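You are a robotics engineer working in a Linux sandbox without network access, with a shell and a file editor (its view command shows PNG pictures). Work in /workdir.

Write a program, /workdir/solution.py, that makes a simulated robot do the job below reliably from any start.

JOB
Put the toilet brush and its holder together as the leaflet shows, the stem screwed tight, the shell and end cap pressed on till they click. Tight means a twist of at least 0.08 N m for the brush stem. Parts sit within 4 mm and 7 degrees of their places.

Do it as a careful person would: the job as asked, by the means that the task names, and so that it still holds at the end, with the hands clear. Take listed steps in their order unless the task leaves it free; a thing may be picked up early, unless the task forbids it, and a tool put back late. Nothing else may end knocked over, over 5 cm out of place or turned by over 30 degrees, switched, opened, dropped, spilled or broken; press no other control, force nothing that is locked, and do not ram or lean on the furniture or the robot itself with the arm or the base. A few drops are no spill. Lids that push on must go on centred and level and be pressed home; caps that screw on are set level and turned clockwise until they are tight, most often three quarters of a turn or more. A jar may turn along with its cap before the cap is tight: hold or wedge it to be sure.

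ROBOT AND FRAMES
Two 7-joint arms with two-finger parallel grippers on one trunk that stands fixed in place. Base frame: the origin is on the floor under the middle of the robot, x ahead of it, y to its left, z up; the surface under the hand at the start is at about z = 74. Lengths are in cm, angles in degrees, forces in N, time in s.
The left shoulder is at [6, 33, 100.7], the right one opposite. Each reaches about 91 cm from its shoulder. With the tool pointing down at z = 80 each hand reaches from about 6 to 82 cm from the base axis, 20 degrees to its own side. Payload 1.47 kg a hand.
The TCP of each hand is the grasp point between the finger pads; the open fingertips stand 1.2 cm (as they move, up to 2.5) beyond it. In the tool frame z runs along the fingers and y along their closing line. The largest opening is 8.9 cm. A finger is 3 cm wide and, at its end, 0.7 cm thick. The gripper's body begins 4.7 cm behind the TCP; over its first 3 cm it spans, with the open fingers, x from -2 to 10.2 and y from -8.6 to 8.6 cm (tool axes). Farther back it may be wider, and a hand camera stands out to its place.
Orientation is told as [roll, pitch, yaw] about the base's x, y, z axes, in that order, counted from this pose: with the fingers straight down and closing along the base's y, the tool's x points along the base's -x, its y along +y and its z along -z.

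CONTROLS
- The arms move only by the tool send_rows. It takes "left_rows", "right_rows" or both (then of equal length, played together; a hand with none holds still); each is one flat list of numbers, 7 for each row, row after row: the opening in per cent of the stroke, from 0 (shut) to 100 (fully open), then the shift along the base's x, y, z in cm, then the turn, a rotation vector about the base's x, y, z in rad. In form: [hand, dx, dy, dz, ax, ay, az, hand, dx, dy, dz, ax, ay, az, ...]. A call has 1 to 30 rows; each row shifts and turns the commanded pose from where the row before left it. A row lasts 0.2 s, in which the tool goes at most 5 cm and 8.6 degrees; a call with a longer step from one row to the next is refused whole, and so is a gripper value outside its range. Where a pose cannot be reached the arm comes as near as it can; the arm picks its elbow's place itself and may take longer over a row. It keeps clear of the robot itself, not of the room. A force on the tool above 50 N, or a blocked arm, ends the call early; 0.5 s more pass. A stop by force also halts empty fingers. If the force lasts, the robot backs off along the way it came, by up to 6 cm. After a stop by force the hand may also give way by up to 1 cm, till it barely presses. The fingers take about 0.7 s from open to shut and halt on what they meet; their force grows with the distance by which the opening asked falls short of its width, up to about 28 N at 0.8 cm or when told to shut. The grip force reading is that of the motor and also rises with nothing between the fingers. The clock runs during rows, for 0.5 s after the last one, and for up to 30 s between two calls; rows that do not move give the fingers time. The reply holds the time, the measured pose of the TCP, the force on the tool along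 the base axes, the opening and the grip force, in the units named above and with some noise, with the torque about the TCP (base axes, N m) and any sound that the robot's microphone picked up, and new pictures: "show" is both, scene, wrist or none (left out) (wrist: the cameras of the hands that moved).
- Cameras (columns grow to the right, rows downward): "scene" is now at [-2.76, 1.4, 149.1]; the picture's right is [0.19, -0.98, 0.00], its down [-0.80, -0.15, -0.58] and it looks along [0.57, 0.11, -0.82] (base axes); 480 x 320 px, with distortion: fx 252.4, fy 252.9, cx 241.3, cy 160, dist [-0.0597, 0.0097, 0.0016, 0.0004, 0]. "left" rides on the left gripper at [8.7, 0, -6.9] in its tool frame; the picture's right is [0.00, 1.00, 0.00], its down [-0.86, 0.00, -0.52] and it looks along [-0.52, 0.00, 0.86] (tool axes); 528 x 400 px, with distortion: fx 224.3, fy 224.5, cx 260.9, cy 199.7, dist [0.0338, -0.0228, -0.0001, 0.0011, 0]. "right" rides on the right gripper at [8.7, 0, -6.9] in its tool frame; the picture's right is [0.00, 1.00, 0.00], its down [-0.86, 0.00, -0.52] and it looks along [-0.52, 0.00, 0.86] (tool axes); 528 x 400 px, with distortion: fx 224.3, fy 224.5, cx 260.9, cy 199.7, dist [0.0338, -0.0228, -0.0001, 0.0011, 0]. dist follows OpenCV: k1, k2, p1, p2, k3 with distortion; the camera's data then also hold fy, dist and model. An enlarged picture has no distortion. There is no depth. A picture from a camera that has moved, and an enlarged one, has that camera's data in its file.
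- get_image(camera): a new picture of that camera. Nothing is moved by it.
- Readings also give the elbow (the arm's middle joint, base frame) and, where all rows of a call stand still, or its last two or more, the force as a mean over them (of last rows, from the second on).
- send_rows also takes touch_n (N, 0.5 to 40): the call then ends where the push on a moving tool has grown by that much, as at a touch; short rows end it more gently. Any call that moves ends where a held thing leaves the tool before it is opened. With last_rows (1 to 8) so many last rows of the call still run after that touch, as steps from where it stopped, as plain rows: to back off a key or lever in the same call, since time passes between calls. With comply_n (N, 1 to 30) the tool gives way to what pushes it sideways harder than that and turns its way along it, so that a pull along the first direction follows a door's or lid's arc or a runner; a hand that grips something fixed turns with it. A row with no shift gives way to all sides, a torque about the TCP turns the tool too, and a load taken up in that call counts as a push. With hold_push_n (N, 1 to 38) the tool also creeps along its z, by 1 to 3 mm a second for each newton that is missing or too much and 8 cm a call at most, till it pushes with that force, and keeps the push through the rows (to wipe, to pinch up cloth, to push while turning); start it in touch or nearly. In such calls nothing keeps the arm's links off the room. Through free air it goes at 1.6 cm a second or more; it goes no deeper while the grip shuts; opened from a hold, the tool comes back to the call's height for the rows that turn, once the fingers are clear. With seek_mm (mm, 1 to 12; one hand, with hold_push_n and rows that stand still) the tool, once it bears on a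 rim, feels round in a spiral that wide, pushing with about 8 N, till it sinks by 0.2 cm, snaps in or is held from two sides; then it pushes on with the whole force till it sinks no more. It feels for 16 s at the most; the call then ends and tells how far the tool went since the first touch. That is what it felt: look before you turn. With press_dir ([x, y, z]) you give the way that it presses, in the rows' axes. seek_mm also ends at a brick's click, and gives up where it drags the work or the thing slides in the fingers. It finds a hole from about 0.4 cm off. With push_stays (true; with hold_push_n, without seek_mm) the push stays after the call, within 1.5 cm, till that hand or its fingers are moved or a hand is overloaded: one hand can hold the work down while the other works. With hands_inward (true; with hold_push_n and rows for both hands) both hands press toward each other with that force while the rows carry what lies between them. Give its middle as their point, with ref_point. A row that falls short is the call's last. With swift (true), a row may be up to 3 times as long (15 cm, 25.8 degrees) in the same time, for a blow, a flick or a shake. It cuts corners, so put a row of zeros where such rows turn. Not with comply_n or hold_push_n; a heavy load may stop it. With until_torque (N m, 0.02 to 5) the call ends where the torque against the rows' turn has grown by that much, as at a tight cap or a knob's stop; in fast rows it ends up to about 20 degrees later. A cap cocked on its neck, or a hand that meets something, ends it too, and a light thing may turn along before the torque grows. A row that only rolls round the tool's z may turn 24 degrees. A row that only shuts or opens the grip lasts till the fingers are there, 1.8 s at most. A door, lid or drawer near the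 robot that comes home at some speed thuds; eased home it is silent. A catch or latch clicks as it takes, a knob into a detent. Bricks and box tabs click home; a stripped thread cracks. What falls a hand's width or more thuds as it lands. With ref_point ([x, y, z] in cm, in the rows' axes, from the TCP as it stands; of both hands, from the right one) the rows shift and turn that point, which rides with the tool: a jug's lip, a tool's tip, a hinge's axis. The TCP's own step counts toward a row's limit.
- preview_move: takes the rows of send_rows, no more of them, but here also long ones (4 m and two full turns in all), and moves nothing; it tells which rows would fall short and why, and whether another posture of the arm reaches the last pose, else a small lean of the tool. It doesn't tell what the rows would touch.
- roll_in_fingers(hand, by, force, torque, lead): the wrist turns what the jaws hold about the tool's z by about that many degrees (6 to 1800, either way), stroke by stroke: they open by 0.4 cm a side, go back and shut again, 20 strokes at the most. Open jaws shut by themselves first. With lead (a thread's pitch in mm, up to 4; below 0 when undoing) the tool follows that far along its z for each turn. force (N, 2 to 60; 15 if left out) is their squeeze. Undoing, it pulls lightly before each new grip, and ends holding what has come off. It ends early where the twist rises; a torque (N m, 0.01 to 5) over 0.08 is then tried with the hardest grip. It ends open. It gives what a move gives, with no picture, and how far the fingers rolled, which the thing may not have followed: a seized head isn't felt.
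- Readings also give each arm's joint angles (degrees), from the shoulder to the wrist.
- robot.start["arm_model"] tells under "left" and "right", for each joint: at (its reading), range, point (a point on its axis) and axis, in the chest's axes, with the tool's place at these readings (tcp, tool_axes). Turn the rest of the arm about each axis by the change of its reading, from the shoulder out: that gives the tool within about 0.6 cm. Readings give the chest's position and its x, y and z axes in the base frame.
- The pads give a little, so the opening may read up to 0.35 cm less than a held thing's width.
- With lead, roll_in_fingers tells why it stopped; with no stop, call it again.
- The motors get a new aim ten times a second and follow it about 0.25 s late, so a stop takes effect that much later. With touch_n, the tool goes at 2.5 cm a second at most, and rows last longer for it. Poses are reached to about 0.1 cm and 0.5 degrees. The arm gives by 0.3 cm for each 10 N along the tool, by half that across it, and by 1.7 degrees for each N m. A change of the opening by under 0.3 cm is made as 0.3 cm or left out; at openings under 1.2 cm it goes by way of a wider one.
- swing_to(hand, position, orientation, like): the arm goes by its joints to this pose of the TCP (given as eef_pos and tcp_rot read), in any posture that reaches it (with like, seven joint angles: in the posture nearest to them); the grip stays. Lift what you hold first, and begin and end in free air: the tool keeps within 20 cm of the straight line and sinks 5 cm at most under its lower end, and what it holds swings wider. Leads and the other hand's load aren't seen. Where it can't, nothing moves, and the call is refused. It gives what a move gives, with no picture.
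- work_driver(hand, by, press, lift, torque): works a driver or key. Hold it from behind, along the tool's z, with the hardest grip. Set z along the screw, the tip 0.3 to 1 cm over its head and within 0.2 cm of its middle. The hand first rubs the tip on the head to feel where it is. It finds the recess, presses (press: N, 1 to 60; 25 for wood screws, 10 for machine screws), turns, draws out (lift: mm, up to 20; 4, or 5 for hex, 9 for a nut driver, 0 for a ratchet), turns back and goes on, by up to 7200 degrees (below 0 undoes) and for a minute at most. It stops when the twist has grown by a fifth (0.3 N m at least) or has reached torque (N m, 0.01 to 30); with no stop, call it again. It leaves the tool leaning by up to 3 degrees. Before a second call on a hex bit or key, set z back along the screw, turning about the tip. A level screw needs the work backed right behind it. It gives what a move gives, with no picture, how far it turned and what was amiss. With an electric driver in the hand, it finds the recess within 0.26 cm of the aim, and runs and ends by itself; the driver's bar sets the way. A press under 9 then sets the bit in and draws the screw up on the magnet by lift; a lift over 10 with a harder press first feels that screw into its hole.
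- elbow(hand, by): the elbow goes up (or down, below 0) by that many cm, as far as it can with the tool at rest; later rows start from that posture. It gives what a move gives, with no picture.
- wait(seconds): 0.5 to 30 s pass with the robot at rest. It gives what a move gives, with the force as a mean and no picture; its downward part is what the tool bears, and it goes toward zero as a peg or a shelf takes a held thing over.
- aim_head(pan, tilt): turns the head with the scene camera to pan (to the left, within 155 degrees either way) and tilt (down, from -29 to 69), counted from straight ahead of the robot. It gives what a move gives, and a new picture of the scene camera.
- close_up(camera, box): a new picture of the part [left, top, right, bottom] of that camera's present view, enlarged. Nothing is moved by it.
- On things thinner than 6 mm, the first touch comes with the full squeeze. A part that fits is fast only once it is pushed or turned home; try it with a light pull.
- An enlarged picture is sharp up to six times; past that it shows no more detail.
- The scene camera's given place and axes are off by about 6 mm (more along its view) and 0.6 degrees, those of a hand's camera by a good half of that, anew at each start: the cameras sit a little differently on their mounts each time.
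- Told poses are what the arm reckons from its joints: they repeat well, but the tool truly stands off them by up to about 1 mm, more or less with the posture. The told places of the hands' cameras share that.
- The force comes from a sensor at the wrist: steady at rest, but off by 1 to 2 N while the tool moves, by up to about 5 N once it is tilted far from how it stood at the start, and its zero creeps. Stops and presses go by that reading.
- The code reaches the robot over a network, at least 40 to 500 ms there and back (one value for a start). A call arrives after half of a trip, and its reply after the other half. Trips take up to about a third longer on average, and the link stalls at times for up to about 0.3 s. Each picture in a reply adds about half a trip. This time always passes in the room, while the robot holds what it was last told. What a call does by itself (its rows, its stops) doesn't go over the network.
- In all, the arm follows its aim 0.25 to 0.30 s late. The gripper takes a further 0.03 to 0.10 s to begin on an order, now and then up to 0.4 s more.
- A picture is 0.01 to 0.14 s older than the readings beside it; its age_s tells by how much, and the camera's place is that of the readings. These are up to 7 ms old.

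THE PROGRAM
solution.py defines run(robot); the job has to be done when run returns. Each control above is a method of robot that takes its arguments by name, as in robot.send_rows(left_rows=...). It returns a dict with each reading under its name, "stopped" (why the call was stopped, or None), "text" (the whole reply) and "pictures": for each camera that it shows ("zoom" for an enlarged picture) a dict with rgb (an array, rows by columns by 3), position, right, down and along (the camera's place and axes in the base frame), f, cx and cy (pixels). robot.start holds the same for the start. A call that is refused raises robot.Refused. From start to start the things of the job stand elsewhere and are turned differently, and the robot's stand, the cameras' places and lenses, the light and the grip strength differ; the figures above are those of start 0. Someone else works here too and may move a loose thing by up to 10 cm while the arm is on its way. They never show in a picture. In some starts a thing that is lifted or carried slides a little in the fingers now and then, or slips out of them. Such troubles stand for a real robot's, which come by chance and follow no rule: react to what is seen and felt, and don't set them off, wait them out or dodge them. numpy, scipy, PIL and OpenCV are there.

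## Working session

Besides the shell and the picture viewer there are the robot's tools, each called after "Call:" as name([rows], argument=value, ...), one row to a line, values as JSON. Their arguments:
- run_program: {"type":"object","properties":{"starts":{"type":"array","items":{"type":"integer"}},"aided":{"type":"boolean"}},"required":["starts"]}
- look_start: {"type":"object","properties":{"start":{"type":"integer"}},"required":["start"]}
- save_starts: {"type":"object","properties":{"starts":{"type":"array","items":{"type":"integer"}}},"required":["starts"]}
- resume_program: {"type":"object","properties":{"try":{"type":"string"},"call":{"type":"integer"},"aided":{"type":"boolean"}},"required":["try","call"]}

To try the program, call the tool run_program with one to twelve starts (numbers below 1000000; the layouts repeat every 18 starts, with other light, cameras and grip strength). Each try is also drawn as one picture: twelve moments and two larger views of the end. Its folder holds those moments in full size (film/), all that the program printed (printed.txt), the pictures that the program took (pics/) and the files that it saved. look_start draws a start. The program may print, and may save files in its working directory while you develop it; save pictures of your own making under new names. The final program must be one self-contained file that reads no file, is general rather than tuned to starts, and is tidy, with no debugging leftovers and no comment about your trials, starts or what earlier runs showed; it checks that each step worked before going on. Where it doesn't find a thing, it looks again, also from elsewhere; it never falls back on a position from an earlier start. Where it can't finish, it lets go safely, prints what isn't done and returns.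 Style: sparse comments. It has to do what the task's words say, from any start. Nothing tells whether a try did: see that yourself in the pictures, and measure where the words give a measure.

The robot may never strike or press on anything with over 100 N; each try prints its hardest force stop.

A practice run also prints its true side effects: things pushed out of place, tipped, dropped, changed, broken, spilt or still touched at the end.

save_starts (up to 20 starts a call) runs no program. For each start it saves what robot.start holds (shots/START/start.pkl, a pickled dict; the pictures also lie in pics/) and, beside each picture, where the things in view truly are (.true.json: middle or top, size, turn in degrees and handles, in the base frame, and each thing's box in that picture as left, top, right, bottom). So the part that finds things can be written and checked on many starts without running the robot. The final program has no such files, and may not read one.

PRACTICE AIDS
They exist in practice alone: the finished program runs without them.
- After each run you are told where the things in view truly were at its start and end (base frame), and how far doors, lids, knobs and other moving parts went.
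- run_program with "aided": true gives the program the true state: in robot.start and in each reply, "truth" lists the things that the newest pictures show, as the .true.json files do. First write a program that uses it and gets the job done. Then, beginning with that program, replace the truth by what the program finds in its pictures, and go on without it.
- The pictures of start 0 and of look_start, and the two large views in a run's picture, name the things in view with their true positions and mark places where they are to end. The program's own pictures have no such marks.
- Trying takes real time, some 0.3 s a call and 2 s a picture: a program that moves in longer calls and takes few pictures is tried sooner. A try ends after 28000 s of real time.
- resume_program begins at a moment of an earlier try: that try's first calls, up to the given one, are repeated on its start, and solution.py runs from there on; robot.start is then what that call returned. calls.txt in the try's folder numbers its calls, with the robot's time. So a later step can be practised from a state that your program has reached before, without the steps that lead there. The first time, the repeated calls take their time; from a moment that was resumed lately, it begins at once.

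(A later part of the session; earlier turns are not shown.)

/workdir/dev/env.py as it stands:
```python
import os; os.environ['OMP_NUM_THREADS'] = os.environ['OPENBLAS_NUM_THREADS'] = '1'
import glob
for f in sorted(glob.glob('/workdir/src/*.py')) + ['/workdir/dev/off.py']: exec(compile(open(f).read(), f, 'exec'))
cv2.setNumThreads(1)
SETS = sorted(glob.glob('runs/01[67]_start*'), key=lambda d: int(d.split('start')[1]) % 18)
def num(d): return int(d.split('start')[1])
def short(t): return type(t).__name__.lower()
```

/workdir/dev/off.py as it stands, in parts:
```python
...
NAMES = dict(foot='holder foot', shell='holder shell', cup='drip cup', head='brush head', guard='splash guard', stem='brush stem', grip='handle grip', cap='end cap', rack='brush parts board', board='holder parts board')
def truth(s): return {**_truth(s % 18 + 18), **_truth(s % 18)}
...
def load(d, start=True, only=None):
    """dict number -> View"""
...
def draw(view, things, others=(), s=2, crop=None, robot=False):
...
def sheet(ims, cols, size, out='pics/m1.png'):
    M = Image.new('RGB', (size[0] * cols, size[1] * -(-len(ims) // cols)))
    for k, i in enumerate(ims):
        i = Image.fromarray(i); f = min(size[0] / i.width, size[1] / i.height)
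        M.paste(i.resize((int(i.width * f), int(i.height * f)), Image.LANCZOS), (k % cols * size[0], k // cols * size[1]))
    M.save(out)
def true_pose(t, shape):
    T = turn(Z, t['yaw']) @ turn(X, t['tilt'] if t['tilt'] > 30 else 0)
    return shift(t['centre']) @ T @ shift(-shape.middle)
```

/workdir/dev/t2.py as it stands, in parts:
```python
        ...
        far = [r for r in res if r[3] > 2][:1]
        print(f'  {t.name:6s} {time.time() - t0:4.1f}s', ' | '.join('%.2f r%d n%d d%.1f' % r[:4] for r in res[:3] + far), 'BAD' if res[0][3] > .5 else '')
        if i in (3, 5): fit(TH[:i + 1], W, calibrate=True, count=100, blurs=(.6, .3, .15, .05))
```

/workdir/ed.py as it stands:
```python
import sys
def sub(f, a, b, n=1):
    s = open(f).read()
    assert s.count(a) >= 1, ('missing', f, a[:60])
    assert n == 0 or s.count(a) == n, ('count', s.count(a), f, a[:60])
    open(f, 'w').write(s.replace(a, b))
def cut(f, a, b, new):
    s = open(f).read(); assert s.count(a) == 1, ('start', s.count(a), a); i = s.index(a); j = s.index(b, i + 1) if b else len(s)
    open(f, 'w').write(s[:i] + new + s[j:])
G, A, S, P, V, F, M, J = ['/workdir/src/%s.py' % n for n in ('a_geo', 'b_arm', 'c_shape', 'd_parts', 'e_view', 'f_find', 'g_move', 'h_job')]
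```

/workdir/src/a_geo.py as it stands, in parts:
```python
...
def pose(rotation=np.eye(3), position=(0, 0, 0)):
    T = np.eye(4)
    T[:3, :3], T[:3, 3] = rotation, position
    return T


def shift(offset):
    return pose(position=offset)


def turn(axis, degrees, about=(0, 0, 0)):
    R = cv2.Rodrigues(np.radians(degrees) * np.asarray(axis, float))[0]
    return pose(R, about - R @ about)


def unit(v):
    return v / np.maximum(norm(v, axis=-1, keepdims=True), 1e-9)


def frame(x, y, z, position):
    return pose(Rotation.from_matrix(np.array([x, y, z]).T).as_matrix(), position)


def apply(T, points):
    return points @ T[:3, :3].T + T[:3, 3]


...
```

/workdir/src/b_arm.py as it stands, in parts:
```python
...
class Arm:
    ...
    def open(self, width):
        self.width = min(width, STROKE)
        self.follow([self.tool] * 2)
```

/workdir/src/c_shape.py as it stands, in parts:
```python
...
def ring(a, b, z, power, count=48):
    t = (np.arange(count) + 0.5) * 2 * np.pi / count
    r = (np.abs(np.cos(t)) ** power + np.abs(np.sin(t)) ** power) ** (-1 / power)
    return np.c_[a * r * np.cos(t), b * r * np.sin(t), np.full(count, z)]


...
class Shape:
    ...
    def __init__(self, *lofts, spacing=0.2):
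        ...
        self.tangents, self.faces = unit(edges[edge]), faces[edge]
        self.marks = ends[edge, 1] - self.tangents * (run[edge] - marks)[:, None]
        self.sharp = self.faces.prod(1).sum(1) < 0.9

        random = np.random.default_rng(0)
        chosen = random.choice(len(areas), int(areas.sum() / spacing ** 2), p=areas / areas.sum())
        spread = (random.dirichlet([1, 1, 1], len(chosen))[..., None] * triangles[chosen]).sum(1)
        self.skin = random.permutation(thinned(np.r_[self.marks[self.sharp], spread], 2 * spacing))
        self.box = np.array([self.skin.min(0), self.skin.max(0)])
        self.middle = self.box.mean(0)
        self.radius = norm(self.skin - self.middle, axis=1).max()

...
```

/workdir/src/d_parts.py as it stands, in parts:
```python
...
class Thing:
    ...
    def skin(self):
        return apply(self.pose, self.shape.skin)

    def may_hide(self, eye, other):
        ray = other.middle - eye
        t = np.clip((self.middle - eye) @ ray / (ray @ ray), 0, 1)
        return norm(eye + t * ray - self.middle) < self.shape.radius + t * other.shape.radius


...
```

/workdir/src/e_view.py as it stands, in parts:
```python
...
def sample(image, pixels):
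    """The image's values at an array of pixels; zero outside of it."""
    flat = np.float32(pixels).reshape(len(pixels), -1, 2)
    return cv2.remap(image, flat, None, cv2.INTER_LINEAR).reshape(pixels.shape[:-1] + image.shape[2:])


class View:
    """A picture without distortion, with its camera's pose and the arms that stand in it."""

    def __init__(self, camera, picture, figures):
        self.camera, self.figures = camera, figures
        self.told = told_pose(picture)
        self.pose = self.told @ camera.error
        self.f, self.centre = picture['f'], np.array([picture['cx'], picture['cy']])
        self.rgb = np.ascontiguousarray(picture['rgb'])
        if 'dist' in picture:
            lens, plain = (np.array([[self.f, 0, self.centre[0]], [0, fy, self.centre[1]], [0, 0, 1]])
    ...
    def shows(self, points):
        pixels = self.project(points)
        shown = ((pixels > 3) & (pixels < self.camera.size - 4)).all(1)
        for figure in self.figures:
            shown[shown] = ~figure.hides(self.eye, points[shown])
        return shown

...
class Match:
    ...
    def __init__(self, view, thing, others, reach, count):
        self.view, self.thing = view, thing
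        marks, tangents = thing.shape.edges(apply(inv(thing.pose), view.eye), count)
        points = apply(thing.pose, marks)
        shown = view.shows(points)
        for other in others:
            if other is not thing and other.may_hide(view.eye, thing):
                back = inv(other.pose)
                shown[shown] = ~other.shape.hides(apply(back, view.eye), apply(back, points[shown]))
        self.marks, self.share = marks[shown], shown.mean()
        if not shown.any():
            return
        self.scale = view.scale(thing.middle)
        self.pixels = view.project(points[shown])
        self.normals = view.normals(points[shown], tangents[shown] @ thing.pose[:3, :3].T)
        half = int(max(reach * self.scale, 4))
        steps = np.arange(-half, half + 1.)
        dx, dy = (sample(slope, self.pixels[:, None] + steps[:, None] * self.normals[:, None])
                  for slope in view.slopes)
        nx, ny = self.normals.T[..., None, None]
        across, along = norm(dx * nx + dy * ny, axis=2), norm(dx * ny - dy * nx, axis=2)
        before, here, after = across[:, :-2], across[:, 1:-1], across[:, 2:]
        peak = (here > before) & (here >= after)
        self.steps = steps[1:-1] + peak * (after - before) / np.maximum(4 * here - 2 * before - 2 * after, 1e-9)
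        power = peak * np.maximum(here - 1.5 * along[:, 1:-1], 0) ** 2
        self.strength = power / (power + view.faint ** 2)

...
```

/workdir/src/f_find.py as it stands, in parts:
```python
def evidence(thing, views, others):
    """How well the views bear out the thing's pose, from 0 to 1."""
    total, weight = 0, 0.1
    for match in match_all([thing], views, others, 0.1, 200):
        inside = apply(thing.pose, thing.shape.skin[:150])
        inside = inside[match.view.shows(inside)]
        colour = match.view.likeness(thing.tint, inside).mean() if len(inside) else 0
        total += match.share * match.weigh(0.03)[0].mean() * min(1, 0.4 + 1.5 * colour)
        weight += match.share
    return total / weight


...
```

```bash
cd /workdir; python - <<'E'
from ed import *
cut(V, "    flat = np.float32(pixels)", "\n\nclass View", '''    count = pixels.size // 2
    grid = np.resize(np.float32(pixels), (count // 256 + 1, 256, 2))
    values = cv2.remap(image, grid, None, cv2.INTER_LINEAR).reshape(-1, 3)
    return values[:count].reshape(*pixels.shape[:-1], 3)
''')
sub(F, '''    total, weight = 0, 0.1
''', '''    for other in others:
        if other is not thing and other.tint == thing.tint and thing.overlap(other) > 0.3:
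            return 0
    total, weight = 0, 0.1
''')
sub(P, "    def may_hide(", '''    def overlap(self, other):
        return (other.shape.tree.query(apply(inv(other.pose), self.skin[:100]))[0] < 0.4).mean()

    def may_hide(''')
sub(S, "        self.box = np", "        self.tree = cKDTree(self.skin)\n        self.box = np")
sub('dev/t2.py', "if i in (3, 5)", "if i in (2, 5)")
sub('dev/t2.py', "res[:3] + far", "res[:1] + [r for r in res if r[1] != res[0][1]][:1] + far")
E
python dev/t2.py 0 2 > /tmp/o1 & python dev/t2.py 1 2 > /tmp/o2; wait; cat /tmp/o1 /tmp/o2 > /tmp/o; for k in shell stem head cap; do grep $k /tmp/o; done; grep -e BAD -e layout /tmp/o | tr '\n' ' '
```

```text
  shell   6.8s 0.58 r0 n0 d0.1 | 0.31 r1 n0 d1.7 | 0.26 r1 n3 d16.1 
  shell   7.8s 0.53 r0 n2 d0.6 | 0.29 r1 n1 d2.3 | 0.30 r0 n0 d2.4 BAD
  shell   8.4s 0.65 r0 n2 d0.3 | 0.20 r2 n0 d8.1 | 0.20 r2 n0 d8.1 
  shell   7.4s 0.58 r0 n0 d0.1 | 0.25 r1 n3 d15.6 | 0.33 r0 n1 d3.1 
  shell   7.1s 0.58 r0 n0 d0.2 | 0.31 r1 n2 d3.9 | 0.35 r0 n2 d2.1 
  shell   7.5s 0.57 r0 n3 d0.3 | 0.39 r1 n2 d2.2 | 0.39 r1 n2 d2.2 
  shell   7.7s 0.49 r0 n1 d0.7 | 0.30 r1 n2 d1.3 | 0.35 r0 n2 d2.5 BAD
  shell   7.8s 0.67 r0 n0 d0.2 | 0.38 r1 n1 d47.5 | 0.38 r1 n1 d47.5 
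  shell   8.4s 0.61 r0 n1 d0.3 | 0.29 r1 n1 d12.6 | 0.29 r1 n1 d12.6 
  shell   9.5s 0.60 r0 n1 d0.1 | 0.36 r1 n0 d46.6 | 0.36 r1 n0 d46.6 
  shell   6.8s 0.66 r0 n0 d0.1 | 0.41 r1 n1 d32.6 | 0.41 r1 n1 d32.6 
  shell   8.4s 0.61 r0 n2 d0.1 | 0.30 r1 n2 d2.8 | 0.30 r1 n2 d2.8 
  shell   8.7s 0.59 r0 n1 d0.1 | 0.27 r1 n3 d2.5 | 0.36 r0 n2 d2.1 
  shell   6.9s 0.59 r0 n0 d0.2 | 0.32 r1 n0 d1.1 | 0.20 r2 n3 d2.0 
  shell   7.2s 0.58 r0 n1 d0.3 | 0.25 r1 n1 d15.9 | 0.25 r1 n1 d15.9 
  stem    3.7s 0.55 r0 n0 d0.1 | 0.30 r1 n0 d32.1 | 0.30 r1 n0 d32.1 
  stem    4.6s 0.52 r0 n0 d0.2 | 0.28 r1 n1 d57.8 | 0.28 r1 n1 d57.8 
  stem    4.6s 0.62 r0 n0 d0.1 | 0.32 r1 n1 d49.9 | 0.32 r1 n1 d49.9 
  stem    3.9s 0.58 r0 n0 d0.3 | 0.31 r1 n3 d48.7 | 0.31 r1 n3 d48.7 
  stem    3.7s 0.60 r0 n1 d0.2 | 0.35 r1 n3 d29.1 | 0.35 r1 n3 d29.1 
  stem    4.0s 0.58 r0 n0 d0.1 | 0.27 r1 n2 d36.5 | 0.27 r1 n2 d36.5 
  stem    4.2s 0.53 r0 n0 d0.2 | 0.27 r1 n0 d48.4 | 0.27 r1 n0 d48.4 
  stem    4.1s 0.64 r0 n0 d0.2 | 0.42 r1 n2 d30.4 | 0.42 r1 n2 d30.4 
  stem    4.5s 0.60 r0 n0 d0.1 | 0.38 r1 n2 d51.1 | 0.38 r1 n2 d51.1 
  stem    4.8s 0.55 r0 n0 d0.1 | 0.36 r1 n0 d31.9 | 0.36 r1 n0 d31.9 
  stem    4.0s 0.56 r0 n0 d0.1 | 0.40 r1 n0 d37.8 | 0.45 r0 n1 d2.3 
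  stem    4.6s 0.67 r0 n0 d0.1 | 0.35 r1 n3 d48.4 | 0.35 r1 n3 d48.4 
  stem    4.5s 0.64 r0 n0 d0.1 | 0.31 r1 n2 d33.3 | 0.31 r1 n2 d33.3 
  stem    3.6s 0.54 r0 n0 d0.1 | 0.32 r1 n0 d55.9 | 0.32 r1 n0 d55.9 
  stem    3.7s 0.57 r0 n0 d0.2 | 0.36 r1 n3 d31.3 | 0.36 r1 n3 d31.3 
  head    2.3s 0.54 r0 n1 d0.2 | 0.00 r1 n0 d15.0 | 0.18 r0 n2 d22.3 
  head    2.4s 0.48 r0 n0 d0.1 | 0.19 r1 n2 d22.3 | 0.20 r0 n3 d15.1 
  head    2.5s 0.54 r0 n0 d0.2 | 0.00 r1 n0 d20.2 | 0.00 r1 n0 d20.2 
  head    2.5s 0.53 r0 n0 d0.1 | 0.00 r1 n0 d19.2 | 0.27 r0 n2 d13.5 
  head    2.4s 0.52 r0 n1 d0.2 | 0.25 r1 n3 d33.8 | 0.30 r0 n2 d4.9 
  head    2.2s 0.43 r0 n2 d0.2 | 0.00 r1 n0 d16.6 | 0.00 r1 n0 d16.6 
  head    2.2s 0.46 r0 n0 d0.2 | 0.00 r1 n0 d17.8 | 0.20 r0 n2 d15.2 
  head    2.5s 0.33 r0 n2 d1.7 | 0.29 r1 n1 d62.7 | 0.29 r1 n1 d62.7 BAD
  head    2.5s 0.49 r0 n0 d0.2 | 0.00 r1 n0 d18.5 | 0.16 r0 n3 d26.2 
  head    2.5s 0.48 r0 n1 d0.1 | 0.24 r1 n1 d16.0 | 0.24 r1 n1 d16.0 
  head    2.7s 0.63 r0 n0 d0.5 | 0.00 r1 n0 d36.3 | 0.24 r0 n3 d4.7 BAD
  head    2.5s 0.51 r0 n2 d0.3 | 0.21 r1 n3 d39.0 | 0.22 r0 n3 d56.9 
  head    2.5s 0.43 r0 n1 d0.4 | 0.22 r1 n3 d16.6 | 0.22 r1 n3 d16.6 
  head    2.3s 0.45 r1 n0 d0.2 | 0.24 r0 n0 d23.4 | 0.24 r0 n0 d23.4 
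  head    2.0s 0.39 r0 n0 d0.3 | 0.00 r1 n0 d40.9 | 0.20 r0 n1 d56.9 
  cap     4.3s 0.66 r0 n0 d0.2 | 0.45 r1 n0 d0.5 | 0.20 r1 n2 d16.4 
  cap     4.2s 0.65 r0 n0 d0.2 | 0.44 r1 n0 d0.6 | 0.22 r1 n2 d53.2 
  cap     4.0s 0.72 r0 n0 d0.1 | 0.49 r1 n0 d0.5 | 0.19 r2 n0 d11.1 
  cap     4.1s 0.69 r1 n0 d0.2 | 0.65 r0 n0 d0.6 | 0.19 r1 n2 d27.9 
  cap     4.3s 0.68 r0 n0 d0.1 | 0.45 r1 n0 d0.6 | 0.34 r2 n1 d60.7 
  cap     3.8s 0.49 r0 n0 d0.2 | 0.36 r1 n1 d0.3 | 0.12 r0 n3 d37.5 
  cap     3.9s 0.64 r0 n0 d0.1 | 0.45 r1 n0 d0.6 | 0.00 r0 n1 d41.9 
  cap     3.5s 0.70 r0 n0 d0.2 | 0.48 r1 n0 d0.3 | 0.00 r0 n1 d29.7 
  cap     4.4s 0.65 r0 n0 d0.2 | 0.45 r1 n0 d0.5 | 0.53 r0 n1 d61.0 
  cap     4.3s 0.63 r0 n0 d0.3 | 0.47 r1 n1 d0.7 | 0.00 r0 n1 d54.2 
  cap     3.8s 0.66 r0 n0 d0.2 | 0.43 r1 n0 d0.4 | 0.24 r2 n3 d70.9 
  cap     3.9s 0.67 r0 n0 d0.1 | 0.48 r1 n0 d0.5 | 0.18 r2 n3 d29.6 
  cap     4.3s 0.67 r0 n0 d0.1 | 0.47 r1 n0 d0.5 | 0.19 r0 n3 d40.8 
  cap     3.9s 0.67 r0 n0 d0.2 | 0.50 r1 n0 d0.4 | 0.20 r2 n1 d11.2 
  cap     3.8s 0.71 r0 n0 d0.4 | 0.47 r1 n0 d0.3 | 0.20 r0 n3 d31.6 
layout 0 layout 2   cup     3.1s 0.68 r0 n2 d0.6 | 0.60 r3 n0 d0.7 | 0.22 r2 n2 d2.2 BAD   shell   7.8s 0.53 r0 n2 d0.6 | 0.29 r1 n1 d2.3 | 0.30 r0 n0 d2.4 BAD layout 4   board   2.1s 0.72 r0 n0 d63.1 | 0.72 r0 n0 d63.1 BAD layout 6   board   2.0s 0.56 r0 n1 d62.3 | 0.56 r0 n1 d62.3 BAD layout 8   board   1.8s 0.67 r0 n1 d0.6 | 0.46 r0 n3 d42.1 BAD layout 10   board   1.8s 0.72 r0 n0 d54.3 | 0.72 r0 n0 d54.3 BAD layout 13   cup     2.7s 0.60 r0 n0 d0.5 | 0.54 r3 n1 d0.6 | 0.14 r1 n0 d2.5 BAD   shell   7.7s 0.49 r0 n1 d0.7 | 0.30 r1 n2 d1.3 | 0.35 r0 n2 d2.5 BAD layout 15   cup     2.8s 0.61 r0 n0 d0.6 | 0.49 r3 n0 d0.3 | 0.31 r3 n2 d2.2 BAD   head    2.5s 0.33 r0 n2 d1.7 | 0.29 r1 n1 d62.7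 | 0.29 r1 n1 d62.7 BAD layout 1   board   1.9s 0.56 r0 n1 d56.8 | 0.56 r0 n1 d56.8 BAD   cup     3.3s 0.50 r0 n0 d1.1 | 0.39 r3 n0 d1.0 | 0.28 r3 n1 d2.4 BAD layout 3 layout 5   board   1.8s 0.47 r0 n1 d63.2 | 0.47 r0 n1 d63.2 BAD   head    2.7s 0.63 r0 n0 d0.5 | 0.00 r1 n0 d36.3 | 0.24 r0 n3 d4.7 BAD layout 7   board   2.2s 0.59 r0 n0 d61.5 | 0.59 r0 n0 d61.5 BAD layout 9 layout 12 layout 14 
```

```bash
cd /workdir; cat >> src/f_find.py <<'E'

def stereo_points(left, right):
    """The points that two views taken side by side show clearly."""
    base = right.eye - left.eye
    along = unit(np.cross(base, left.pose[:3, 1]))
    common = frame(unit(base), np.cross(along, unit(base)), along, left.eye)
    lens = np.array([[left.f, 0, left.centre[0]], [0, left.f, left.centre[1]], [0, 0, 1]])
    padded = lens + 64 * np.outer(X, Z)
    pair = [cv2.warpPerspective(view.rgb, padded @ common[:3, :3].T @ view.pose[:3, :3] @ inv(lens),
                                (view.camera.size + (64, 0)).tolist()) for view in (left, right)]
    matcher = cv2.StereoSGBM_create(0, 64, 5, 600, 2400, 1, uniquenessRatio=15, speckleWindowSize=150, speckleRange=1)
    disparity = matcher.compute(*pair) / 16
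    texture = np.abs(cv2.Sobel(cv2.GaussianBlur(pair[0], (0, 0), 1), cv2.CV_32F, 1, 0)).max(2)
    rows, columns = np.nonzero((disparity > 9) & (disparity < 62) & (texture > 25))
    rays = np.c_[columns, rows, np.ones(len(rows))] @ inv(padded).T
    points = apply(common, rays * left.f * norm(base) / disparity[rows, columns, None])
    return points[left.shows(points) & right.shows(points)]

E
cat > dev/t3.py <<'E'
exec(open('dev/env.py').read())
TH = [k() for k in (Rack, Board, Cup, Foot, Guard, Grip, Cap, Head, Shell, Stem)]
ims = []
for d in [SETS[i] for i in (3, 4, 8, 9, 12, 14)]:
    V, cams = load(d); T = truth(num(d)); W = list(V.values())
    th = [t for t in TH if NAMES[t.name] in T]
    for t in th: t.pose = true_pose(T[NAMES[t.name]], t.shape)
    fit(th, W, blurs=(.6, .4, .2, .08), count=100, calibrate=True)
    t0 = time.time(); C = [stereo_points(a, b) for a, b in zip(W[3:15:2], W[4:15:2])]; P = np.concatenate(C)
    P = P[P[:, 2] > 76]; P = P[cKDTree(np.concatenate([t.skin for t in th])).query(P, distance_upper_bound=3)[0] > 2.5]
    P = P[cKDTree(P).query_ball_point(P, 1.5, return_length=True) > 12]
    print(len(P), time.time() - t0)
    im = np.zeros((480, 720, 3), np.uint8)
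    def px(Q): return np.clip(((120 - Q[:, 0]) * 4).astype(int), 0, 479), np.clip(((110 - Q[:, 1]) * 4).astype(int), 0, 719)
    for t in th: im[px(t.skin)] = 70 if isinstance(t, Board) else 160
    P = P[np.argsort(P[:, 2])]; o = np.zeros_like(im); o[px(P)] = cv2.applyColorMap(np.uint8(np.clip((P[:, 2] - 74) * 7 + 30, 0, 255)), cv2.COLORMAP_TURBO)[:, 0, ::-1]
    ims.append(np.maximum(im, cv2.dilate(o, np.ones((2, 2)))))
sheet(ims, 2, (720, 480))
E
python dev/t3.py; grep -A2 "layout 4" /tmp/o
```

```text
53008 1.298219919204712
29044 0.899846076965332
39942 1.0870082378387451
37059 0.9597456455230713
31537 0.8494791984558105
27620 0.9496176242828369
layout 4
  rack    3.5s 0.67 r0 n0 d0.1 | 0.35 r0 n3 d62.4 
  board   2.1s 0.72 r0 n0 d63.1 | 0.72 r0 n0 d63.1 BAD
```

View /workdir/pics/m1.png

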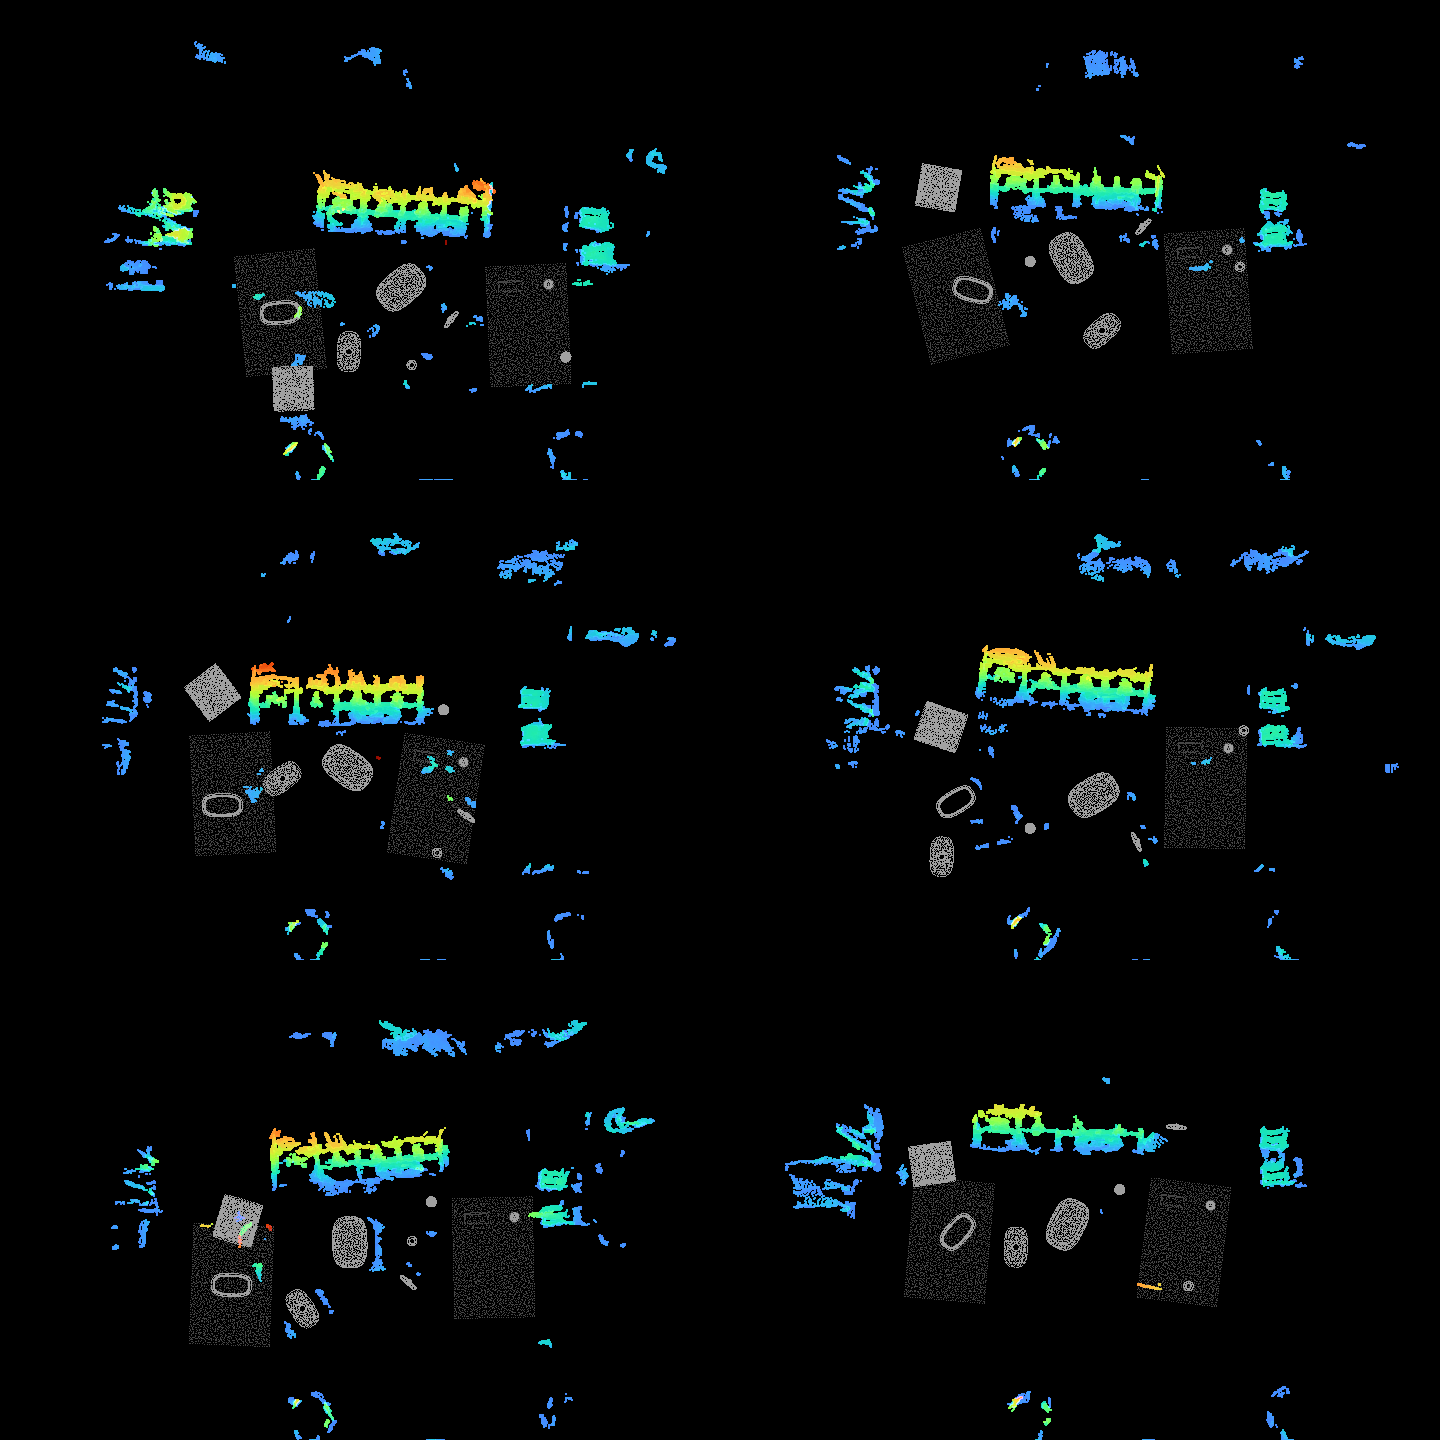

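```bash
cd /workdir; cat > /tmp/a.py <<'E'
exec(open('dev/env.py').read())
TH = [k() for k in (Rack, Board, Cup, Foot, Guard, Grip, Cap, Head, Shell, Stem)]
for i in (3, 8, 12):
    d = SETS[i]; V, cams = load(d); T = truth(num(d)); W = list(V.values())
    th = [t for t in TH if NAMES[t.name] in T]
    for t in th: t.pose = true_pose(T[NAMES[t.name]], t.shape)
    fit(th, W, blurs=(.6, .4, .2, .08), count=100, calibrate=True)
    if 'brush leaflet' not in T: continue
    L = T['brush leaflet']; F = shift([*L['centre'][:2], 74]) @ turn(Z, L['yaw'])
    P = apply(inv(F), np.concatenate([stereo_points(a, b) for a, b in zip(W[3:15:2], W[4:15:2])]))
    P = P[(np.abs(P[:, 0]) < 21) & (np.abs(P[:, 1]) < 10) & (P[:, 2] > 3)]
    for _ in range(4): c = np.polyfit(P[:, 2], P[:, 1], 1); r = P[:, 1] - np.polyval(c, P[:, 2]); P = P[np.abs(r) < 2 * r.std()]
    print(c, np.polyval(c, 26.5))
class Leaf(Board):
    lofts = [[ring(a, b, z, 1000, 4) + y * Y for a, b, y, z in ((0, 0, 0, 0), (21, 9.65, 0, 0), (21, 0.2, 5.2, 26.4), (0, 0, 5.2, 26.4))]]; spacing = .6
l = Leaf(); ims = []
for d, ks in (('runs/005_start0', (11, 25, 33)), ('runs/016_start0', (14, 25, 30))):
    V, cams = load(d, only=ks); L = truth(0)['brush leaflet']; l.pose = shift([*L['centre'][:2], 74]) @ turn(Z, L['yaw'])
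    for c, e in pickle.load(open('/tmp/model.pkl', 'rb'))[1].items(): cams[c].error = e
    for k, v in V.items():
        v.pose = v.told @ v.camera.error
        if k in ks or (k == '0scene' and '016' in d): ims.append(draw(v, [l]))
sheet(ims[:6], 3, (600, 450))
E
python /tmp/a.py
```

```text
[ 0.58 -9.76] 5.498856431033916
[  0.58 -10.02] 5.3661602894108515
[  0.61 -10.53] 5.509774847088041
```

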